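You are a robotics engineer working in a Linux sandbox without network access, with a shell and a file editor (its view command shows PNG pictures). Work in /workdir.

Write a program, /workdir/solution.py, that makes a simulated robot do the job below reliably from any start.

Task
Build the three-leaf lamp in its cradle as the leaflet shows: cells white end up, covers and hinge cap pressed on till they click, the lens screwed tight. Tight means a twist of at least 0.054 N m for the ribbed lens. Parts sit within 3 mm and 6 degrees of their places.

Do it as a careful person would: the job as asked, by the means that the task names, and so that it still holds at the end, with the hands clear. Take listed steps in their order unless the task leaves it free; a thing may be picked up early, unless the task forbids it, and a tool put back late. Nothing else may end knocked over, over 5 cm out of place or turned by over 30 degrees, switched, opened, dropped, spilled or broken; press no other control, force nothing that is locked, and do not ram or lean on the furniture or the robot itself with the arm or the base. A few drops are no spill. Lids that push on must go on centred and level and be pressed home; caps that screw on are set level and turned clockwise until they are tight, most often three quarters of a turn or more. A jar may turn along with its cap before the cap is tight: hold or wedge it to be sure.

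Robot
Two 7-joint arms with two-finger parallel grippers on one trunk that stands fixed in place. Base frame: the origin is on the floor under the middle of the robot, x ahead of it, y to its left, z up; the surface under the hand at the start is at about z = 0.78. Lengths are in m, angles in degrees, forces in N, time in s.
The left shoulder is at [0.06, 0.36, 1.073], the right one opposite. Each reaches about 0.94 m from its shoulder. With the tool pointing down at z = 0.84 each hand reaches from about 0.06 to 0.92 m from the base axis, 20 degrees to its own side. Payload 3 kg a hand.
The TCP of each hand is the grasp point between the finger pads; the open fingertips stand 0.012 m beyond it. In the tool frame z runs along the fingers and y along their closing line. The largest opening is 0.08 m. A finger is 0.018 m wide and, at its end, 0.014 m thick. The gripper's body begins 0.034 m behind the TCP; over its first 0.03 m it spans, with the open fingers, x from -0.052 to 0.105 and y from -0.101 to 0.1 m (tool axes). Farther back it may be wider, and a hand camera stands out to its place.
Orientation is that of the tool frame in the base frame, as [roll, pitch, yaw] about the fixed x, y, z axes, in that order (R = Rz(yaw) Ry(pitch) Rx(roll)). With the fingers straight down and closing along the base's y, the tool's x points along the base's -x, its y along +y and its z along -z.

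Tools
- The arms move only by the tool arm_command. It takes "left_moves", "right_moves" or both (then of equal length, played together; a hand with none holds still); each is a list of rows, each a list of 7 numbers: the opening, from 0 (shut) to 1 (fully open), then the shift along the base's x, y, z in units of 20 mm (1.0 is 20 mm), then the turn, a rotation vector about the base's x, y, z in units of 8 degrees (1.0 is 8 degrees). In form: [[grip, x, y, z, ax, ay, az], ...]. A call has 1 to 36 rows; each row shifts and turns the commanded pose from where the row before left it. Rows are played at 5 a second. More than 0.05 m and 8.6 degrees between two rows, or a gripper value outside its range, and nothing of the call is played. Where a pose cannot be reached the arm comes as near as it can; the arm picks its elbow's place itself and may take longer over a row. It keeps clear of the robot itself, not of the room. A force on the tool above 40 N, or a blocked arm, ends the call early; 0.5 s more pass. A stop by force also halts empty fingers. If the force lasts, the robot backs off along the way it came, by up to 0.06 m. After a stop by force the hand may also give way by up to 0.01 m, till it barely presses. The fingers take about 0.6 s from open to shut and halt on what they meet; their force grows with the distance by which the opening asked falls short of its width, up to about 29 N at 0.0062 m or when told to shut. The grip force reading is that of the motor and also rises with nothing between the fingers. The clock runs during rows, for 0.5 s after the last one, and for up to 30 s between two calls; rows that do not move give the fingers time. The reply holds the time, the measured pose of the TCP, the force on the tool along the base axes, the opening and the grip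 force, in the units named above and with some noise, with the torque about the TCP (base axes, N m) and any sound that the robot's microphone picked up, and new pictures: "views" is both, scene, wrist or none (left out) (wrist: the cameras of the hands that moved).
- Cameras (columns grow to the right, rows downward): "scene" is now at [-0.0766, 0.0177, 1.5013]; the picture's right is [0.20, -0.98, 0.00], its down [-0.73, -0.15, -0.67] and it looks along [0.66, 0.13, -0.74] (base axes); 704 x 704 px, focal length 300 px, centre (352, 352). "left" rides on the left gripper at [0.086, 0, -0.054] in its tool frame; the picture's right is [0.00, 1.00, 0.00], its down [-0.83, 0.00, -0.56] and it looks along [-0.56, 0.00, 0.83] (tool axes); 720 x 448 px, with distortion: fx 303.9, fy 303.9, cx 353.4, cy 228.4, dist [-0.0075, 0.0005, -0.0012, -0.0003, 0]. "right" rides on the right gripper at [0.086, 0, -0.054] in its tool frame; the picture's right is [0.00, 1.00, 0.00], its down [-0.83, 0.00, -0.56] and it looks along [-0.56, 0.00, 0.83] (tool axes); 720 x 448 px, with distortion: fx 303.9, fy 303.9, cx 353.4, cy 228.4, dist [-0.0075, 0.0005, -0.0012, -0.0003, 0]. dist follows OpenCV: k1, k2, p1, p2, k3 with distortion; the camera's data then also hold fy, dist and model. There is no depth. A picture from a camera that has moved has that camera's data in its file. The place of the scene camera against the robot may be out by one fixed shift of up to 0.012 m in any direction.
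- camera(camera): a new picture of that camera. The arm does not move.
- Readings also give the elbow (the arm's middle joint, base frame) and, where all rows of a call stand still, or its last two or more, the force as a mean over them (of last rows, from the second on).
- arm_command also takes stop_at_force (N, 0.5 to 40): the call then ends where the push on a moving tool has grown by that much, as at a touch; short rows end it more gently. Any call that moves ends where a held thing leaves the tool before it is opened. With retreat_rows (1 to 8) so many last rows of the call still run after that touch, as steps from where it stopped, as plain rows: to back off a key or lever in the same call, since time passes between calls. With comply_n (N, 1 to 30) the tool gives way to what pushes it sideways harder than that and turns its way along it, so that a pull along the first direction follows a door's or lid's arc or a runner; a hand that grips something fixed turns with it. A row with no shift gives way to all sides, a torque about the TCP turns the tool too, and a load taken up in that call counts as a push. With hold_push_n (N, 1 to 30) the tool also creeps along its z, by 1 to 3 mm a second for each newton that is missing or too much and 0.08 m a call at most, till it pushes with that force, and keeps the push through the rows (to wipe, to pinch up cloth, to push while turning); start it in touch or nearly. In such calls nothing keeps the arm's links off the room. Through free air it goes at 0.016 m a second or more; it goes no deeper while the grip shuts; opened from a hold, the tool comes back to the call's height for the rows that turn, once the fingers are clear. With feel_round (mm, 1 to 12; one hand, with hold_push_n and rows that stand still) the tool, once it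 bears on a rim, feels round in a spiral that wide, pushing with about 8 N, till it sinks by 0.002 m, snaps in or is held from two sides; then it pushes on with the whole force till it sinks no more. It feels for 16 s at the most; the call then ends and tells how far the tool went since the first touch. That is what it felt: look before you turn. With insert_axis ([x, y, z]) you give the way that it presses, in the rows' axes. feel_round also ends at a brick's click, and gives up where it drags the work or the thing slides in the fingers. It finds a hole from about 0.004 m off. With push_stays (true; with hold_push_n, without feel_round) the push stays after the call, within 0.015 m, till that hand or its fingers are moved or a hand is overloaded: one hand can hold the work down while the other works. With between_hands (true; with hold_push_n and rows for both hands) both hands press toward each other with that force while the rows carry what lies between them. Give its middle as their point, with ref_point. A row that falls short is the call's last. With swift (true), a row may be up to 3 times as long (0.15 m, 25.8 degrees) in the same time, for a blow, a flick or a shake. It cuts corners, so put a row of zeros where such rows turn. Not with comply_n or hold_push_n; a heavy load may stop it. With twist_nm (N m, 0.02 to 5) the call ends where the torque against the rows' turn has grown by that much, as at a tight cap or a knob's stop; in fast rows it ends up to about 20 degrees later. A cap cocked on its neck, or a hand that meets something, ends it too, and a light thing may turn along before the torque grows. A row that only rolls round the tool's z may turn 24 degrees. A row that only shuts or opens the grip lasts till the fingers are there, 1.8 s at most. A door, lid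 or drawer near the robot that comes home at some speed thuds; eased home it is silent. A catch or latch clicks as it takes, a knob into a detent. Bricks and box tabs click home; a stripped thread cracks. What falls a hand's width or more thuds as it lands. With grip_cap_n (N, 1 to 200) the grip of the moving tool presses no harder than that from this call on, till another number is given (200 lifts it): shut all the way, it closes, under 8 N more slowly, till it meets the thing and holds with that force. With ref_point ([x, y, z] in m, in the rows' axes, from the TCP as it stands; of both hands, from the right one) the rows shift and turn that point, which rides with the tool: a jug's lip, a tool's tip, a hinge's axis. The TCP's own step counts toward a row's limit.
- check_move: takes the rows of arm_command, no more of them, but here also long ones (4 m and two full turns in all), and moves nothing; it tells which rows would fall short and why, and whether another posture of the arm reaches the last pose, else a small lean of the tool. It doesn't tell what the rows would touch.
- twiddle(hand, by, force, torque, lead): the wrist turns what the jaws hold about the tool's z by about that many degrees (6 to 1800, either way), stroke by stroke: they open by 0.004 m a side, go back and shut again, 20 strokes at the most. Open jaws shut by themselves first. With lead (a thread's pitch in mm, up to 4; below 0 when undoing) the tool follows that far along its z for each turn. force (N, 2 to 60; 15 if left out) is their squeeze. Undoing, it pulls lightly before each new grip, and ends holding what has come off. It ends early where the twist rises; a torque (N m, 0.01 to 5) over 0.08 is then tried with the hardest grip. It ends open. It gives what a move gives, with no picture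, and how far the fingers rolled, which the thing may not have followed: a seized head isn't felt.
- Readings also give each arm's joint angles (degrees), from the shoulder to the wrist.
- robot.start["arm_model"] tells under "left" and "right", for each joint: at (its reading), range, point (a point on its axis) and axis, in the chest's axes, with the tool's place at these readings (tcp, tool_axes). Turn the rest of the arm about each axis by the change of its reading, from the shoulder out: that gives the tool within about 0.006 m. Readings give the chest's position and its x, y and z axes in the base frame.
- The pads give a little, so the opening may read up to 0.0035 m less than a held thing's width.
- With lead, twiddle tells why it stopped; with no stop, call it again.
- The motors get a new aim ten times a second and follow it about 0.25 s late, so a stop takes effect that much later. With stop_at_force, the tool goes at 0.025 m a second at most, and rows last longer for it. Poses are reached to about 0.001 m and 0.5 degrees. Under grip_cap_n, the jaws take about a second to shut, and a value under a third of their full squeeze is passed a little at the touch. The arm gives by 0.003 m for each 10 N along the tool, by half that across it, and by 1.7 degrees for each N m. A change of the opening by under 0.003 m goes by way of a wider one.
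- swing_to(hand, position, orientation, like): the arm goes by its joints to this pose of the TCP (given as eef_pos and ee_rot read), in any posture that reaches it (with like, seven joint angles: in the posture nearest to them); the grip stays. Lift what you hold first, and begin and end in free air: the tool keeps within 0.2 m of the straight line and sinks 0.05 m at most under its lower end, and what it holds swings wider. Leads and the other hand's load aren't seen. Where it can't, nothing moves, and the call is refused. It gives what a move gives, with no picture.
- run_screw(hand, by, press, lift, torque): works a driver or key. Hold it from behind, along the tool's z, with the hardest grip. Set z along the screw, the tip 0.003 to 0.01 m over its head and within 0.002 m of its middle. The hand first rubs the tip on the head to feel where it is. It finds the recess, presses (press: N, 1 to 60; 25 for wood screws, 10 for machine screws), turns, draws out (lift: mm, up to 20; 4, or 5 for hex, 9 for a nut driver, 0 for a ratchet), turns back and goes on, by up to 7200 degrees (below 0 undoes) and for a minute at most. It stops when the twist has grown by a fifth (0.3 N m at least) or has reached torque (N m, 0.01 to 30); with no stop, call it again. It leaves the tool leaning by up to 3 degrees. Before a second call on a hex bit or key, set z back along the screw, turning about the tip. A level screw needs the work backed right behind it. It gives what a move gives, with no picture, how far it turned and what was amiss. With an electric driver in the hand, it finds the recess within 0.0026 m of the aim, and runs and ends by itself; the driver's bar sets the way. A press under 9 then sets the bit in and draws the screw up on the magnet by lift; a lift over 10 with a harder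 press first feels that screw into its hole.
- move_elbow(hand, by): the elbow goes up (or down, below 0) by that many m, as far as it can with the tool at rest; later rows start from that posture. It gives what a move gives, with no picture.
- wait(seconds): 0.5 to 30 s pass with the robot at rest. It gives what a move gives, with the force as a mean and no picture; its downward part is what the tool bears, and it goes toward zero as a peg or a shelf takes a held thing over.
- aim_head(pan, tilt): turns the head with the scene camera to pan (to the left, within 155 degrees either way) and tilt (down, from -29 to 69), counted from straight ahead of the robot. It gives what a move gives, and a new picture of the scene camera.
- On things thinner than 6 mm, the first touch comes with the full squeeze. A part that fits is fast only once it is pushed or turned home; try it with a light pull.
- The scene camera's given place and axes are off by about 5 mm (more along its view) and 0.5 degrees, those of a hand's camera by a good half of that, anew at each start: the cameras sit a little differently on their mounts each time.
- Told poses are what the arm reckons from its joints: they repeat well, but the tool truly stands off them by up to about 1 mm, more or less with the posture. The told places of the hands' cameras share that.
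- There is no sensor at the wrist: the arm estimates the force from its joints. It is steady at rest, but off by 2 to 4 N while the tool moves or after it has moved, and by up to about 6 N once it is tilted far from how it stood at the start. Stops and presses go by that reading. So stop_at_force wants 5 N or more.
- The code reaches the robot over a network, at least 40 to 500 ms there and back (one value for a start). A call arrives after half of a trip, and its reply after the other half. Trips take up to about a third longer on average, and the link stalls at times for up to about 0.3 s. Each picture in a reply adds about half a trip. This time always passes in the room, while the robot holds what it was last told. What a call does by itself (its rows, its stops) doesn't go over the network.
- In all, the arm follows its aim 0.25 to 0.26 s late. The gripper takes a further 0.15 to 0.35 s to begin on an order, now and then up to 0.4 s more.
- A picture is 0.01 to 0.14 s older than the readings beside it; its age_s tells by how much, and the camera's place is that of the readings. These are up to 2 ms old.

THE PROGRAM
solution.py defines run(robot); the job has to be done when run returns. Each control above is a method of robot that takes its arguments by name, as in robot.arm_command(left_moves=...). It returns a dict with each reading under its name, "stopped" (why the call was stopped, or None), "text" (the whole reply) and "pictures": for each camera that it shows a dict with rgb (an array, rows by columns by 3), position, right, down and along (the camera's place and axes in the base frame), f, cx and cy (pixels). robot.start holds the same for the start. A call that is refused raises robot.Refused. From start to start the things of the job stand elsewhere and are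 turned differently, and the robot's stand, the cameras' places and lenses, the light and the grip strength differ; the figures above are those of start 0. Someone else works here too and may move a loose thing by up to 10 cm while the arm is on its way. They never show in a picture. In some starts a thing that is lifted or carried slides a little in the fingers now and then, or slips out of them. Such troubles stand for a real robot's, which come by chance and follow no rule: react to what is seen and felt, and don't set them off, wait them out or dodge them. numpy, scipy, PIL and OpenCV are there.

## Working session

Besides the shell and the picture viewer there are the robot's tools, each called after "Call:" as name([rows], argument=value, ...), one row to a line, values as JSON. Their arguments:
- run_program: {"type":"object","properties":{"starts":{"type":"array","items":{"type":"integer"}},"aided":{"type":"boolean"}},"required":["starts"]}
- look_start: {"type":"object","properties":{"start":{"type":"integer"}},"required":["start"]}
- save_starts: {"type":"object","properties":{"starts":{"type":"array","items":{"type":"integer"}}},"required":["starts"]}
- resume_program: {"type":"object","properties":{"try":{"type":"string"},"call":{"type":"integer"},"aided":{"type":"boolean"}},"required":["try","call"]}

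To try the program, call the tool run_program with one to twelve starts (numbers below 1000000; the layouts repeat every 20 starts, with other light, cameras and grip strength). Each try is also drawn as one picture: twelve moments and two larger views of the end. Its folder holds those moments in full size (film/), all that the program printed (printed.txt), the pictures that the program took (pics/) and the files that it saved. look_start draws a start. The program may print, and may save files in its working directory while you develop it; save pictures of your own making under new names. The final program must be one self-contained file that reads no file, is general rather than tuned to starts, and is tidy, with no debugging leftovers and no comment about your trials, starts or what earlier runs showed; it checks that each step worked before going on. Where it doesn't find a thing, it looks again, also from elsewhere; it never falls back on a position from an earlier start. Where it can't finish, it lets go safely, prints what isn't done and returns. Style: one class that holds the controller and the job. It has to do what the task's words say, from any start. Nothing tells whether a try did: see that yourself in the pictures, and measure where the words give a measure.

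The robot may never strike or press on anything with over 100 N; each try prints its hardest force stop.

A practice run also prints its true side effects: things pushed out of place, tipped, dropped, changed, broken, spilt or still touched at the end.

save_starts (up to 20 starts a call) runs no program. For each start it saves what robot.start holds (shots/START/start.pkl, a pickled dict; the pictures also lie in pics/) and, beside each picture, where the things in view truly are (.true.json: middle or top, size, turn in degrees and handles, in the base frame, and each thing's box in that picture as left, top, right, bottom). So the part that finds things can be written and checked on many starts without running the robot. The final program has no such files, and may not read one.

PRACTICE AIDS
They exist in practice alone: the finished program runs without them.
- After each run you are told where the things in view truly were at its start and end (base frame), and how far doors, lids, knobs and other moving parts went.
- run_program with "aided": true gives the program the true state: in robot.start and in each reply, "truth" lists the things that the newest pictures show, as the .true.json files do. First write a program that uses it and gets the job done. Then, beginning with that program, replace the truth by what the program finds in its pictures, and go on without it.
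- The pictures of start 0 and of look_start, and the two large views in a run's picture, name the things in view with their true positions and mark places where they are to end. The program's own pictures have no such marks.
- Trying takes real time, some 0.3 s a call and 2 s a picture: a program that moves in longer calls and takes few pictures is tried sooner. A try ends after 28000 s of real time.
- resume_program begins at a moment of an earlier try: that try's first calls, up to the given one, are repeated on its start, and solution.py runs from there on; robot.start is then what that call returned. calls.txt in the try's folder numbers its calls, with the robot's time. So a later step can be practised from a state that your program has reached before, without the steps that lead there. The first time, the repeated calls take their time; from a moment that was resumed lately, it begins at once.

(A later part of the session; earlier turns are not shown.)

```bash
cd /workdir; cat src/b_models.py
```

```text
# ---------------------------------------------------------------- models

def hub_form():
    fork = []
    for ys in ((4.6, 7.5), (-7.5, -4.6)):
        foot = [(x, y, z) for y in ys for x, z in ((26, 58.6), (37.7, 58.6), (41.5, 62.4), (41.5, 65.6), (26, 65.6))]
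        fork += [solid(foot, "orange"), box((26, 32.2), ys, (65.6, 72.4), "orange"), box((36, 41.5), ys, (65.6, 72.4), "orange")]
    body = [(15.2, 27), (25.7, 34.8), (28, 39.4), (28, 71.8)]
    holes = [edge for angle in (60, 180, 300) for edge in loop(carry(turn("z", angle) @ shift(x=14.5), ring(7.4, 71.8, 20)))]
    return shape([lathe([(4.5, 0), (12.9, 7.5), (12.9, 27)], "any", 24), lathe(body),
                  lathe(body + [(24.2, 75)], "orange", hides=False), *threefold(fork)], holes + loop(ring(22.9, 75)))


def cell_form():
    return shape([lathe([(6.7, 0), (7, 0.4), (7, 42.2)], "purple", 24), lathe([(7, 42.2), (7, 47)], "white", 24),
                  lathe([(7, 47), (7, 48), (6.6, 48.4)], "purple", 24)], loop(ring(4.6, 48.4, 20)), spacing=2)


def leaf_form():
    walls = [box((-41, 41), (17.5 * s, 19.5 * s), (1, 12.5)) for s in (-1, 1)]
    walls += [box((39.5 * s, 41.5 * s), (-18, 18), (1, 12.5)) for s in (-1, 1)]
    pin = moved(shift(50.8, 0, 7.5) @ turn("x", 90), [lathe([(1.5, 3.8 * s), (1.5, 9.1 * s)], "white", 12) for s in (-1, 1)])
    body = slab(84, 40, 4.5, [(2.7, 0), (0.8, 0.8), (0, 2.7), (0, 12.3), (0.7, 13)], "dark", hides=False)
    return shape([body, box((-40, 40), (-18, 18), (0.5, 3)), box((41.9, 54.6), (-3.8, 3.8), (4.3, 11.4), "dark"), *walls, *pin],
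                 loop(outline(77.4, 33.4, 2, 12.8)))


def strip_form():
    return shape([box((-37, 37), (-15, 15), (0, 1.6), "white"), box((-4, 4), (-6, 6), (1.6, 5.2), "dark")])


def cover_form():
    return shape([slab(84, 40, 3.2, [(1.7, 4), (0.5, 4.5), (0, 5.7), (0, 10.5), (0.75, 12.25), (2.5, 13)], "white"),
                  box((-38, 38), (-16, 16), (0, 4), "white")])


def cap_form():
    return shape([lathe([(41, 0), (41, 2)], "orange", 48), lathe([(26.9, 2), (26.9, 18), (26, 19)], "orange"),
                  lathe([(22.1, 19), (22.1, 25.6)], "orange"), lathe([(19.6, 25.6), (19.6, 26.3)], "white")],
                 loop(ring(24.5, 0), -UP))


def lens_form():
    return shape([lathe([(25.5, 0), (25.5, 16.3), (23.8, 19.6), (19, 23.3), (11, 25.4), (3, 26)], "white")],
                 loop(ring(22.5, 0), -UP))


def cradle_form():
    arm = [box((22, 124), (-19.9, 19.9), (7.7, 8), "white"), box((62.3, 120), (-12.9, 12.9), (8, 69.2), "tan"),
           box((108.3, 120), (-24.3, 24.3), (62, 69.2), "tan"),
           *(box((108.3, 120), (21.3 * s, 24.3 * s), (69.2, 75.2), "tan") for s in (-1, 1))]
    pins = [s for y in (-11, 11) for s in moved(shift(36.2, y), [lathe([(2.4, 8), (2.4, 71)], "any", 10)])]
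    return shape([lathe([(34, 7.7), (34, 8)], "white"), lathe([(21.9, 8), (21.9, 34)], "tan"), *pins, *threefold(arm)],
                 loop(ring(13.4, 34)))


def finger_solids(opening):
    tip = [(x, y, z) for x, z in ((-9, -6), (9, -6), (-9, 9), (9, 9), (-5, 12), (5, 12)) for y in (0, 14.5)]
    link = [(x, y, z) for x in (-10, 10) for y, z in ((8, -6), (14.5, -6), (27, -22), (27, -34), (11, -34), (11, -22))]
    return [solid(np.add(points, (0, opening / 2, 0)) * (1, side, 1)) for points in (tip, link) for side in (-1, 1)]


@lru_cache(maxsize=None)
def finger_form(opening):
    return shape(finger_solids(opening), spacing=3.5)


def body_form():
    """The gripper's body with its camera and the wrist, in the tool frame."""
    return shape([box((-22, 22), (-102, 102), (-105, -34)), box((-31, 31), (-45, 45), (-105, -70)),
                  box((-52, -20), (-17, 17), (-85, -43)), box((20, 106), (-19, 19), (-100, -44)),
                  lathe([(46, -250), (46, -105)], sides=10), box((-30, 30), (-95, 95), (-150, -105))], spacing=8)


def pad_form(opening):
    """The borders of the black finger pads as the hand's camera sees them."""
    lines = [((9, 9.3, -5), (9, 9.3, 7.5), (1, 1, 0)), ((7, 8.75, -6), (-8, 8.75, -6), (0, 1, -1.5)),
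             ((9, 0, 8.55), (9, 8, 8.55), (1, 0, 0.9)), ((-9.3, 1, -6), (-9.3, 7.5, -6), (-0.4, 0, -1))]
    marks = [((np.add(a, (0, opening / 2, 0))) * side, np.add(b, (0, opening / 2, 0)) * side, *[unit(out * side)] * 2)
             for a, b, out in lines for side in np.array([(1, 1, 1), (1, -1, 1)])]
    return shape([box((-1, 1), (-1, 1), (-1, 1))], marks, "dark")


def holders_form():
    rings = [s for x, y, radius, top in ((82, 208, 19.8, 24), (-48, 155, 11.4, 16), (-48, 200, 11.4, 16), (-48, 245, 11.4, 16))
             for s in moved(shift(x, y), [lathe([(radius, 0), (radius, top)], "tan", 20)])]
    risers = [box((x - 10, x + 10), (y - 5, y + 5), (0, 9.5), "tan") for x in (-54, 24, 102) for y in (-229, -181)]
    return shape(rings + risers, spacing=None)


def leaflet_form():
    face = [(x, y, z) for y in (-210, 210) for x, z in ((0, 0), (0, 4), (167, 265), (171, 263), (6, 0))]
    return shape([solid(face, "white"), box((3, 190), (-210, 210), (0, 2), "white")], spacing=None)


def surroundings_form():
    """The press, its button and the trays of other work, all to be kept clear of."""
    return shape([box((255, 560), (-570, -380), (-8, 500)), box((228, 340), (-385, -245), (-8, 80)),
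                  box((-100, 240), (-900, -575), (-8, 30)), box((-100, 240), (765, 1000), (-8, 90)),
                  box((285, 700), (290, 1000), (-8, 70))], spacing=None)


FORMS = {
    "hub": hub_form(), "cell": cell_form(), "leaf": leaf_form(), "strip": strip_form(), "cover": cover_form(),
    "cap": cap_form(), "lens": lens_form(), "cradle": cradle_form(), "holders": holders_form(),
    "body": body_form(), "pads": pad_form(80), "leaflet": leaflet_form(), "surroundings": surroundings_form(),
    "board": shape([box((-96, 144), (-380, 380), (-8, 0), "tan"), box((-96, 144), (-380, 380), (-60, 0))], spacing=None),
    "bench": shape([box((-135, 700), (-1000, 1000), (-80, -8))], spacing=None),
    "rails": shape([box(xs, (-1000, 1000), (-9, -8), "white") for xs in ((-150, -131), (223, 245))], spacing=None)}
```

```bash
cd /workdir; cat src/c_vision.py src/d_detect.py
```

```text
# ---------------------------------------------------------------- pictures

BOARD_RGB = np.array([165.0, 150.0, 120.0])


def ramp(value, low, high):
    return np.clip((value - low) / (high - low), 0, 1)


def make_view(picture, eye, gain):
    """An undistorted, white-balanced picture with its gradients and a map for each colour."""
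    lens = np.array([[picture["f"], 0, picture["cx"]], [0, picture.get("fy", picture["f"]), picture["cy"]], [0, 0, 1]])
    size = picture["rgb"].shape[1::-1]
    maps = cv2.initUndistortRectifyMap(lens, np.array(picture.get("dist", np.zeros(5)), float), None, lens, size, cv2.CV_32FC1)
    rgb = cv2.remap(picture["rgb"].astype(np.float32), *maps, cv2.INTER_CUBIC, borderMode=cv2.BORDER_REPLICATE)
    rgb = np.maximum(rgb, 0) * np.float32(gain)
    smooth = cv2.GaussianBlur(rgb, (0, 0), 0.7)
    level = cv2.GaussianBlur(rgb.mean(2), (0, 0), 4)[..., None] + 25
    slopes = [cv2.Scharr(smooth, cv2.CV_32F, dx, 1 - dx) / 32 / level for dx in (1, 0)]
    return Record(rgb=rgb, lens=lens, size=size, eye=eye, slopes=slopes, colours=colour_maps(rgb), fingers=[])


def colour_maps(rgb):
    def tints(blur):
        image = cv2.GaussianBlur(rgb, (0, 0), blur)
        red, green, blue = np.log(image + 6).transpose(2, 0, 1)
        return image.mean(2), red - green, blue - green

    light, red, blue = tints(0.8)
    orange = ramp(red, 0.4, 0.6) * ramp(blue, 0.0, -0.15)
    purple = ramp(blue, 0.18, 0.33) * ramp(red, 0.03, 0.13)
    white = ramp(light, 70, 110) * ramp(blue - red, -0.21, -0.13) * ramp(red, -0.2, -0.12) * ramp(blue, 0.25, 0.15)
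    tan = ramp(light, 50, 80) * ramp(blue - red, -0.15, -0.22) * ramp(red, 0.3, 0.2) * ramp(red, -0.05, 0.02)
    light, red, blue = tints(1.5)
    dark = ramp(light, 150, 115) * ramp(blue - red, -0.13, -0.03) * ramp(red, -0.2, -0.1) * ramp(blue, 0.25, 0.15)
    return np.stack([np.ones_like(light), orange, purple, white, dark, tan, ramp(light, 65, 95)]).astype(np.float32)


def project(view, points):
    local = carry(inv(view.eye), points)
    return local[..., :2] / np.maximum(local[..., 2:], 1) * np.diag(view.lens)[:2] + view.lens[:2, 2]


def at_height(view, pixels, z):
    """Where the rays through pixels meet the level z."""
    pixels = np.asarray(pixels, float)
    flat = (pixels - view.lens[:2, 2]) / np.diag(view.lens)[:2]
    rays = np.concatenate([flat, np.ones_like(flat[..., :1])], -1) @ view.eye[:3, :3].T
    return view.eye[:3, 3] + rays * (z - view.eye[2, 3]) / np.minimum(rays[..., 2:], -1e-3)


def sample(image, pixels):
    return cv2.remap(image, pixels.astype(np.float32), None, cv2.INTER_LINEAR)


def in_frame(view, pixels, border=3):
    return ((pixels > border) & (pixels < np.array(view.size) - 1 - border)).all(-1)


def standing(things):
    """Those things that can hide others."""
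    return [item for item in things if item.kind not in ("bench", "board")]


def visible_edges(items, view, others, limit):
    """Points on those edges of the items that should show in the view, with their normals in the picture."""
    eye, rows = view.eye[:3, 3], []
    for item in items:
        form = item.form
        rays = carry(inv(item.pose), eye) - form.points
        first, second = (rays * form.first).sum(1) > 0, (rays * form.second).sum(1) > 0
        keep = (first != second) | (first & form.sharp)
        rim = (first != second) & (form.colours == form.main)
        steps, outward = (v[keep] @ item.pose[:3, :3].T for v in (form.steps, form.first + form.second))
        rows.append(np.c_[carry(item.pose, form.points[keep]), steps, outward, rim[keep], form.colours[keep]])
    rows = np.vstack(rows)
    pixels = project(view, rows[:, :3])
    steps = project(view, rows[:, :3] + rows[:, 3:6]) - pixels
    normals = unit(steps[:, ::-1] * (1, -1))
    normals[((project(view, rows[:, :3] + 0.1 * rows[:, 6:9]) - pixels) * normals).sum(1) < 0] *= -1
    lengths = norm(steps, axis=1) * in_frame(view, pixels) * (carry(inv(view.eye), rows[:, :3])[:, 2] > 15)
    spacing = max(1.5, lengths.sum() / limit)
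    counts = np.diff(np.floor(np.cumsum(lengths) / spacing), prepend=0)
    index = np.flatnonzero(counts)
    for item in items:
        index = index[~hidden(rows[index, :3], eye, item, -0.15)]
    unhindered = len(index)
    for item in standing(others) + view.fingers:
        index = index[~hidden(rows[index, :3], eye, item, 0.6)]
    return Record(points=rows[index, :3], pixels=pixels[index], normals=normals[index], rim=rows[index, 9] > 0,
                  colours=rows[index, 10].astype(int), lengths=counts[index] * spacing, shown=len(index) / max(unhindered, 1))


def edge_profiles(view, edges, reach):
    """How much each pixel across an edge point looks like that edge, from 0 to 1, and the raw slopes."""
    offsets = np.arange(-reach, reach + 1)
    normals = edges.normals[:, None]
    pixels = edges.pixels[:, None] + offsets[:, None] * normals
    dx, dy = (sample(slope, pixels) for slope in view.slopes)
    across = norm(dx * normals[..., :1] + dy * normals[..., 1:], axis=2)
    along = norm(dx * normals[..., 1:] - dy * normals[..., :1], axis=2)
    slope = np.maximum(across - along, 0).astype(np.float32)
    peak = slope / (cv2.dilate(slope, np.ones((1, 5))) + 1e-6)
    strength = slope ** 2 / (slope ** 2 + 0.035 ** 2) * peak ** 3
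    x, y = np.clip((pixels - 2.5 * normals).round().astype(int), 0, np.array(view.size) - 1).transpose(2, 0, 1)
    inside = view.colours[edges.colours[:, None], y, x]
    return (strength * (0.4 + 0.6 * inside)).astype(np.float32), across


def edge_motion(view, edges, frame):
    """How many pixels each edge point moves across its edge per mm and degree of motion in frame."""
    local = carry(inv(view.eye), edges.points)
    scaled = edges.normals * np.diag(view.lens)[:2] / local[:, 2:]
    pull = np.c_[scaled, -(scaled * local[:, :2]).sum(1) / local[:, 2]] @ view.eye[:3, :3].T @ frame[:3, :3]
    return np.c_[pull, np.radians(np.cross(carry(inv(frame), edges.points), pull))]


def search_step(profiles, motion, weights, guess, spread, share):
    """The motion that puts most edge points on edges: a random search that narrows down."""
    rng = np.random.default_rng(0)
    reach = profiles.shape[1] // 2
    rows = np.arange(len(motion)) * profiles.shape[1] + reach
    mean, root, best = np.zeros(6), np.diag(spread * share), np.zeros((1, 6))
    for blur in np.geomspace(max(reach / 9, 1), 0.8, 6):
        soft = cv2.dilate(profiles, np.ones((1, 2 * int(blur) + 1)))
        soft = cv2.GaussianBlur(soft, (2 * int(2 * blur) + 1, 1), blur)
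        soft[:, [0, -1]] = 0
        steps = np.vstack([best, mean + rng.standard_normal((500, 6)) @ root.T])
        moves = np.clip(np.rint(steps @ motion.T), -reach, reach).astype(int)
        scores = soft.ravel()[rows + moves] @ weights - 0.006 * (((steps + guess) / spread) ** 2).sum(1)
        best = steps[np.argsort(-scores)[:30]]
        mean = best[:10].mean(0)
        root = 1.2 * np.linalg.cholesky(np.cov(best.T) + np.diag((0.01 * spread) ** 2))
    return best[0]


def polish_step(profiles, slopes, motion, lengths, guess, spread):
    """The robust least-squares motion that takes each edge point to the nearest edge."""
    reach = profiles.shape[1] // 2
    offsets, rows = np.arange(-reach, reach + 1), np.arange(len(motion))
    found = np.argmax((profiles * np.exp(-offsets ** 2 / 12))[:, 1:-1], axis=1) + 1
    before, at, after = (slopes[rows, found + k] for k in (-1, 0, 1))
    misses = offsets[found] + np.clip(0.5 * (after - before) / np.maximum(2 * at - before - after, 1e-6), -0.7, 0.7)
    noise = np.hypot(0.35, 0.12 * norm(motion[:, :3], axis=1))
    step = np.zeros(6)
    for width in (3, 2, 1.5, 1.5):
        weights = profiles[rows, found] * lengths / 15 / noise ** 2 / (1 + ((misses - motion @ step) / noise / width) ** 2) ** 2
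        information = motion.T @ (weights[:, None] * motion) + np.diag(spread ** -2.0)
        step = np.linalg.solve(information, motion.T @ (weights * misses) - guess / spread ** 2)
    return step


def fit(items, views, others, spread, axes=None):
    """Moves the items as one till their edges lie on those of the views.

    spread is how far (3 x mm, 3 x degrees, along axes) they may be off. The result holds the
    motion, the moved items and how well the pictures bear them out.
    """
    spread = np.array(spread, float)
    frame = placed(np.eye(4) if axes is None else axes, np.mean([centre(item) for item in items], axis=0))
    guess = np.zeros(6)
    for share in (1.0, 0.35, 0, 0, None):
        motion = frame @ shift(*guess[:3]) @ spin(guess[3:]) @ inv(frame)
        trial = [thing(item.kind, item.form, motion @ item.pose) for item in items]
        seen = [(view, visible_edges(trial, view, others, 400)) for view in views]
        seen = [(view, edges) for view, edges in seen if len(edges.points) > 5]
        if not seen:
            return Record(motion=np.eye(4), items=items, support=0.0, detail=0.0, length=0.0, shown=0.0, off=0.0)
        moves = np.vstack([edge_motion(view, edges, frame @ shift(*guess[:3])) for view, edges in seen])
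        lengths = np.concatenate([edges.lengths for _, edges in seen])
        rims = np.concatenate([edges.rim for _, edges in seen])
        reach = int(np.clip(2.5 * (share or 0) * np.percentile(norm(moves * spread, axis=1), 90), 5, 70))
        profiles, slopes = (np.vstack(part) for part in zip(*(edge_profiles(*pair, reach) for pair in seen)))
        weights = lengths * np.where(rims, 1, 0.6)
        if share:
            guess += search_step(profiles, moves, weights / weights.sum(), guess, spread, share)
        elif share == 0:
            guess += polish_step(profiles, slopes, moves, weights, guess, spread)
    hits = profiles[:, reach - 1:reach + 2].max(1) * lengths
    return Record(motion=motion, items=trial, support=hits[rims].sum() / (lengths[rims].sum() + 10),
                  detail=(hits - 0.2 * lengths)[~rims].sum() / lengths.sum(), length=weights.sum(),
                  shown=max(edges.shown for _, edges in seen), off=norm(guess / spread))


# ---------------------------------------------------------------- finding parts

def lying(tilts, step, period=360, rolls=(0,)):
    return [turn("z", yaw) @ turn("y", tilt) @ turn("z", roll)
            for tilt in tilts for roll in rolls for yaw in range(0, period, step)]


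NESTS_IN = {"hub": ("holders", "cradle"), "cell": ("holders", "hub"), "cap": ("hub", "cell"), "lens": ("cap",)}
BOARD_Z = 788.0
COUNT = {"hub": 1, "cell": 3, "leaf": 3, "strip": 3, "cover": 3, "cap": 1, "lens": 1}
RESTS = {
    "hub": lying((0, 180), 15, 120) + lying((62, 90), 20, rolls=(60,)),
    "cell": lying((0, 180), 360) + lying((50, 90), 15),
    "leaf": lying((0, 180), 12) + [pose @ turn("x", 90 * side) for pose in lying((0,), 15) for side in (-1, 1)],
    "strip": lying((0, 180), 12, 180),
    "cover": lying((0, 180), 12, 180) + [pose @ turn("x", 90) for pose in lying((0,), 15)],
    "cap": lying((0, 180), 360) + lying((129,), 30),
    "lens": lying((0, 180), 360) + lying((90,), 30)}


def outlines(item, view):
    """Each solid of the item as its colour and its outline in the picture, the farthest first."""
    to_eye, found = inv(view.eye) @ item.pose, []
    for s in item.form.solids:
        local = carry(to_eye, s.points)
        front, back = local[local[:, 2] > 10][:, None], local[local[:, 2] <= 10]
        if len(front):
            cuts = front + (back - front) * (front[..., 2:] - 10) / (front[..., 2:] - back[:, 2:])
            local = np.vstack([front[:, 0], cuts.reshape(-1, 3)])
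            pixels = local[:, :2] / local[:, 2:] * np.diag(view.lens)[:2] + view.lens[:2, 2]
            found.append((norm(local.mean(0)), s.colour, cv2.convexHull(pixels.round().astype(np.int32))[:, 0]))
    return [(colour, polygon) for _, colour, polygon in sorted(found, key=lambda entry: -entry[0])]


def evidence(view, colour, known):
    """For each pixel, from -1 to 1, whether it shows something new of that colour; 0 where that can't be told."""
    covered = np.zeros((2, *view.size[::-1]), np.uint8)
    for item in standing(known) + view.fingers:
        for own, polygon in outlines(item, view):
            cv2.fillConvexPoly(covered[int(own == colour or item.kind in ("fingers", "body"))], polygon, 1)
    signs = 2 * view.colours[COLOURS.index(colour)] - 1
    signs[(covered[0] > 0) & (signs < 0)] = 0
    signs[cv2.dilate(covered[1], np.ones((3, 3))) > 0] = 0
    return signs


def template(item, view):
    """The item as it would show: its top left corner, a colour for each pixel, and weights for its key colour."""
    polygons = [entry for entry in outlines(item, view) if entry[0]]
    corners = np.vstack([polygon for _, polygon in polygons] or [(0, 0)])
    low, size = corners.min(0) - 5, np.minimum(np.ptp(corners, axis=0) + 11, 700)
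    colours = np.zeros(size[::-1], np.uint8)
    for colour, polygon in polygons:
        cv2.fillConvexPoly(colours, polygon - low, COLOURS.index(colour))
    inside = np.uint8(colours == item.form.main)
    around = cv2.dilate(inside, np.ones((11, 11))) - inside
    return low, colours, np.float32(0.6 * inside / max(inside.sum(), 1) - 0.4 * around / max(around.sum(), 1))


def cut_out(image, low, shape):
    return cv2.warpAffine(image, np.float32(np.c_[np.eye(2), -low]), (int(shape[1]), int(shape[0])))


def guesses(kind, view, signs, seed, level):
    """The ways in which a part may lie on that level near the seed pixel, each with how well its outline matches."""
    form = FORMS[kind]
    for rest in RESTS[kind]:
        middle = carry(rest, form.middle)
        height = level + middle[2] - carry(rest, form.corners)[:, 2].min()
        point = at_height(view, seed, height)
        slack = int(0.7 * form.radius * view.lens[0, 0] / max(norm(point - view.eye[:3, 3]), 100))
        low, _, weights = template(thing(kind, form, placed(rest, point - middle)), view)
        window = cut_out(signs, low - slack, np.add(weights.shape, 2 * slack))
        _, score, _, offset = cv2.minMaxLoc(cv2.matchTemplate(window, weights, cv2.TM_CCORR))
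        yield score + 0.06 * rest[2, 2], thing(kind, form, placed(rest, at_height(view, np.add(seed, offset) - slack, height) - middle))


def judged(item, views, signs, known, axes):
    """The item fitted to the views, with a merit up to about 1 for how its edges and colours match and how it rests."""
    result = fit([item], views, known, (3, 3, 9, 7, 7, 7), axes)
    item, match, told, spots = result.items[0], 0.0, 0.15, []
    for view, own in zip(views, signs):
        low, colours, weights = template(item, view)
        window = cut_out(own, low, weights.shape)
        match, told = match + (weights * window).sum(), told + abs(weights[window != 0]).sum()
        for colour in set(np.unique(colours)) - {0, item.form.main}:
            spots += list(cut_out(view.colours[colour], low, weights.shape)[(colours == colour) & (window != 0)] - 0.3)
    points = carry(item.pose, item.form.skin)
    sunk = -clearance(points, [other for other in known if other.kind not in NESTS_IN.get(item.kind, ())], 0)
    unrest = max(sunk, clearance(points, known, 20))
    item.shown = result.shown
    item.merit = (np.sqrt(result.support * max(match / told, 0)) + 0.4 * result.detail + 0.25 * sum(spots) / (len(spots) + 15)
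                  + 0.03 * item.pose[2, 2] - 0.025 * max(unrest - 2, 0))
    return item


def best_variant(item, views, signs, known, axes):
    """The item, or the same turned over, end for end, nearer or farther, whichever suits the views best."""
    about = item.pose @ shift(*item.form.middle)
    poses = [about @ turn(axis, 180) @ inv(about) @ item.pose for axis in "xyz"]
    poses += [shift(*(step * axes[:3, 2])) @ item.pose for step in (0, -12, 12)]
    return max([item] + [judged(thing(item.kind, item.form, pose), views, signs, known, axes) for pose in poses],
               key=lambda other: other.merit)


def find_parts(views, colour, kinds, known, levels):
    """The parts of these kinds, all of one colour, that the views show beside the known things.

    levels(view, pixel) gives the heights on which a part may lie there.
    """
    found, signs = [], [evidence(view, colour, known) for view in views]
    for index, view in enumerate(views):
        open_area = cv2.GaussianBlur(signs[index], (0, 0), 2) > 0.3
        seeds = cv2.distanceTransform(np.uint8(open_area), cv2.DIST_L2, 3)
        while seeds.max() > (2 if colour == "purple" else 5):
            _, width, _, seed = cv2.minMaxLoc(seeds)
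            cv2.circle(seeds, seed, int(10 + 1.5 * width), 0, -1)
            options = sorted((option for level in levels(view, seed) for kind in kinds
                              for option in guesses(kind, view, signs[index], seed, level)), key=lambda option: -option[0])
            rivals = []
            for score, item in options:
                tried = [norm(rotvec(inv(rival.pose) @ item.pose)) for rival in rivals if rival.kind == item.kind]
                if score < max(0.25, options[0][0] - 0.25):
                    break
                if len(tried) < 7 and min(tried, default=180) > 25:
                    rivals.append(judged(item, views, signs, known + found, facing(centre(item) - view.eye[:3, 3])))
            best = max(rivals, key=lambda item: item.merit, default=None)
            if best and best.merit > 0.3:
                best = best_variant(best, views, signs, known + found, facing(centre(best) - view.eye[:3, 3]))
            if best and best.merit > 0.5:
                found.append(best)
                signs = [evidence(other, colour, known + found) for other in views]
                seeds[signs[index] == 0] = 0
    return found


def find_board(views):
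    """The rough pose of the bright board on the dark bench, but for a half turn."""
    xs, ys, size = np.arange(100.0, 1100, 5), np.arange(-900.0, 900, 5), np.ptp(FORMS["board"].corners, axis=0)[:2]
    grid = np.stack(np.meshgrid(xs, ys, BOARD_Z), -1)[:, :, 0]
    signs = np.zeros(grid.shape[:2], np.float32)
    for view in views:
        signs += sample(evidence(view, "bright", []), project(view, grid))
    options = []
    for yaw in range(-90, 90, 2):
        inner, outer = (cv2.fillConvexPoly(np.zeros((181, 181), np.float32),
                                           np.int32(cv2.boxPoints(((90, 90), tuple((size + margin) / 5), yaw)).round()), 1)
                        for margin in (0, 50))
        weights = inner / inner.sum() - (outer - inner) / (outer - inner).sum()
        _, score, _, (column, row) = cv2.minMaxLoc(cv2.filter2D(np.clip(signs, -1, 1), -1, weights, borderType=cv2.BORDER_CONSTANT))
        options.append((score, shift(*grid[row, column]) @ turn("z", yaw)))
    return max(options, key=lambda option: option[0])[1]


def board_gain(views, board):
    """The factors for red, green and blue that give the board its usual colour."""
    points = carry(board, [(x, y, 0) for x in range(-80, 130, 15) for y in range(-360, 361, 15)])[None]
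    colours = []
    for view in views:
        pixels = project(view, points)
        colours.append(sample(view.rgb, pixels)[sample(evidence(view, "bright", []), pixels) > 0.5])
    return BOARD_RGB / np.median(np.vstack(colours), axis=0)
```

```bash
cd /workdir; cat src/e_plan.py
```

```text
# ---------------------------------------------------------------- planning

SIDE = {"left": 1, "right": -1}
OTHER = {"left": "right", "right": "left"}
ROUND = range(0, 360, 15)

# For each part: the turns about its axis that leave it the same, how far it goes into its seat, the heights from
# which it may be let go, how far beyond that the hand aims and how far short it may stop, and the force it may use.
FITTING = {
    "hub": Record(turns=(0, 120, 240), entry=26, drops=(0, 6, 12, 16), beyond=1, slack=4, force=8),
    "cell": Record(turns=ROUND, entry=36, drops=(10, 14, 18, 22), beyond=0, slack=5, force=7),
    "leaf": Record(turns=(0,), entry=7, drops=(0,), beyond=2, slack=2, force=6),
    "strip": Record(turns=(0, 180), entry=10, drops=(0, 9.6), beyond=3, slack=1.2, force=6),
    "cover": Record(turns=(0, 180), entry=4, drops=(0,), beyond=8, slack=0.8, force=16),
    "cap": Record(turns=ROUND, entry=14, drops=(0,), beyond=12, slack=0.8, force=24),
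    "lens": Record(turns=ROUND, entry=4, drops=(0,), beyond=3, slack=1.5, force=6)}
SNAPS = ("cover", "cap")


def grips(width, yaws, pitches, points, axes=np.eye(4)):
    """Tool poses in a part's frame that shut on that width. points are x, z, how far the TCP stays back, and a cost."""
    return [Record(pose=axes @ turn("z", yaw) @ shift(x, 0, z) @ turn("y", pitch) @ turn("z", flip) @ DOWN @ shift(z=-back),
                   width=width, cost=cost + min(abs(pitch), 90) / 40)
            for yaw in yaws for flip in (0, 180) for pitch in pitches for x, z, back, cost in points]


def spaced(low, high, step):
    return range(low, high + 1, step)


def plate_grips(z):
    """Across a leaf or a cover, from above or from below."""
    places = [(x, z, 8, abs(x) / 25) for x in spaced(-28, 28, 7)]
    return grips(40, [0], [*spaced(-30, 30, 10), -90, 90, *spaced(150, 210, 10)], places)


GRIPS = {
    "hub": grips(56, (0, 120, 240), spaced(-40, 40, 10), [(4.5, 56, 0, 0), (4.5, 58, 5, 0.4), (4.5, 68, 0, 0.8)])
    + grips(25.8, spaced(0, 330, 30), spaced(60, 135, 15), [(0, 16, 2, 1)]),
    "cell": grips(14, ROUND, spaced(0, 180, 10), [(0, 41, 3, 0), (0, 41, 6, 0.5), (0, 32, 5, 1), (0, 20, 5, 1), (0, 9, 5, 1)]),
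    "leaf": plate_grips(6.5) + grips(13, [0], (0, 180), [(x, z, 4, 2) for x in (-20, 20) for z in (-14, 14)], shift(z=6.5) @ turn("x", 90)),
    "cover": plate_grips(9) + grips(13, [0], (0, 180), [(x, z, 4, 2) for x in (-20, 20) for z in (-12, 12)], shift(z=6.5) @ turn("x", 90)),
    "strip": grips(8, [90], [0], [(0, 3.8, 10, 0)]) + grips(12, [0], [0], [(0, 3.8, 10, 0.5)])
    + grips(30, [0], (170, 180, 190), [(x, 0.8, 9, 3) for x in (-24, -12, 12, 24)]),
    "cap": grips(53.8, ROUND, (0, 10), [(0, 10, 7, 0)]),
    "lens": grips(51, ROUND, (0, 10, 20, 70, 90, 110, 170, 180), [(0, 9, 7.5, 0)])}


def lean_and_yaw(pose):
    """A tool pose as a lean from pointing down (a rotation vector) and a turn about itself."""
    lean = facing(-pose[:3, 2])
    return rotvec(lean), heading((inv(lean) @ pose @ DOWN)[:3, 0])


def easy_yaw(hand, pose):
    """The yaw at which the last joint is in the middle of its range."""
    return heading(pose[:2, 3] - (60, 360 * SIDE[hand])) - 45 * SIDE[hand]


def strain(hand, pose):
    """A cost for a tool pose: infinite where the arm won't reach it."""
    lean, yaw = lean_and_yaw(pose)
    wrist = carry(pose, (0, 0, -207)) - (60, 360 * SIDE[hand], 1073)
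    along = wrist @ pose[:3, 2]
    stretch = np.hypot(along, np.sqrt(wrist @ wrist - along ** 2) - 88)
    twist = abs(wrap(yaw - easy_yaw(hand, pose)))
    if stretch > 714 or twist > 152 or norm(lean) > 100:
        return np.inf
    return norm(lean) / 40 + (twist / 150) ** 2 * 0.6 + max(stretch - 670, 0) / 40


def between(hand, start, yaw, goal, count=None):
    """Poses from start (whose yaw, not wrapped, is given) to goal, a row apart, and the last one's yaw."""
    (lean, _), (goal_lean, goal_yaw) = lean_and_yaw(start), lean_and_yaw(goal)
    goal_yaw = easy_yaw(hand, goal) + wrap(goal_yaw - easy_yaw(hand, goal))
    way = goal[:3, 3] - start[:3, 3]
    count = count or int(max(norm(way) / 40, (norm(goal_lean - lean) + abs(goal_yaw - yaw)) / 8.2)) + 1
    return [shift(*(start[:3, 3] + share * way)) @ spin(lean + share * (goal_lean - lean))
            @ turn("z", yaw + share * (goal_yaw - yaw)) @ DOWN for share in np.arange(1, count + 1) / count], goal_yaw


def hand_things(pose, opening):
    return [thing("fingers", finger_form(round(opening)), pose), thing("body", FORMS["body"], pose)]


def hand_room(pose, opening, things, enough=6.0):
    """How far the hand stays from the things; its body is given a wider berth than its fingers."""
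    room = clearance(carry(pose, finger_form(round(opening)).skin), things, enough)
    return room if room < 0 else min(room, clearance(carry(pose, FORMS["body"].skin), things, enough + 3) - 3)


@lru_cache(maxsize=None)
def clears_part(kind, index):
    """Whether the open hand can come to that grip without touching the part itself."""
    grip = GRIPS[kind][index]
    return hand_room(grip.pose, grip.width + 6, [thing(kind, FORMS[kind], np.eye(4))]) > -0.3


def approach(pose, width, things):
    """The opening with which the hand best comes to shut on that width, and the cost of the room it has."""
    options = [(np.inf, 0)]
    for gap, cost in ((7, 0), (3.5, 0.6)):
        opening = min(width + 2 * gap, 80)
        room = hand_room(pose, opening, things)
        if room > 1:
            room = min(room, hand_room(pose, width, things), *(hand_room(pose @ shift(z=-back), opening, things) for back in (18, 40)))
        if room > 1:
            options.append((cost + 1.5 / room - 0.25, opening))
    return min(options)


def pick_options(part, hands, things):
    """The grips on the part where it lies, cheapest first, before any look at the room around it."""
    options = [Record(hand=hand, grip=grip, index=index, cost=grip.cost + strain(hand, part.pose @ grip.pose) + extra)
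               for hand, extra in hands.items() for index, grip in enumerate(GRIPS[part.kind])
               if (part.pose @ grip.pose)[2, 2] < -0.4]
    return sorted((option for option in options if option.cost < np.inf), key=lambda option: option.cost)


def best_seating(kind, hand, grip, seat, things, memory):
    """The best way to bring a part, so held, to its seat and let go of it there."""
    fitting, options = FITTING[kind], []
    for angle in fitting.turns:
        for drop in fitting.drops:
            pose = shift(z=drop) @ seat @ turn("z", angle) @ grip.pose
            if pose[2, 2] < -0.45:
                options.append(Record(cost=strain(hand, pose) + drop / 20, turn=turn("z", angle), drop=drop, pose=pose))
    best = Record(cost=np.inf)
    for option in sorted(options, key=lambda option: option.cost):
        if option.cost >= best.cost:
            break
        key = (grip.width, *option.pose.round(2).ravel())
        if key not in memory:
            memory[key] = hand_room(option.pose, grip.width + 7, things)
            if memory[key] > 1:
                memory[key] = min(memory[key], hand_room(option.pose @ shift(z=-25), grip.width + 7, things))
        if memory[key] > 1:
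            option.cost += 1.5 / memory[key] - 0.25
            best = min(best, option, key=lambda other: other.cost)
    return best


def direct_plans(part, hands, seat, things):
    """Ways for one hand to pick the part up and seat it, the best first."""
    plans, memory = [], {}
    for option in pick_options(part, hands, things):
        while plans and plans[0].cost <= option.cost:
            yield plans.pop(0)
        if clears_part(part.kind, option.index):
            option.seating = best_seating(part.kind, option.hand, option.grip, seat, things, memory)
            if option.seating.cost < np.inf:
                cost, option.opening = approach(part.pose @ option.grip.pose, option.grip.width, things)
                option.cost += cost + option.seating.cost
                plans = sorted(plans + [option] * (cost < np.inf), key=lambda plan: plan.cost)
    yield from plans
```

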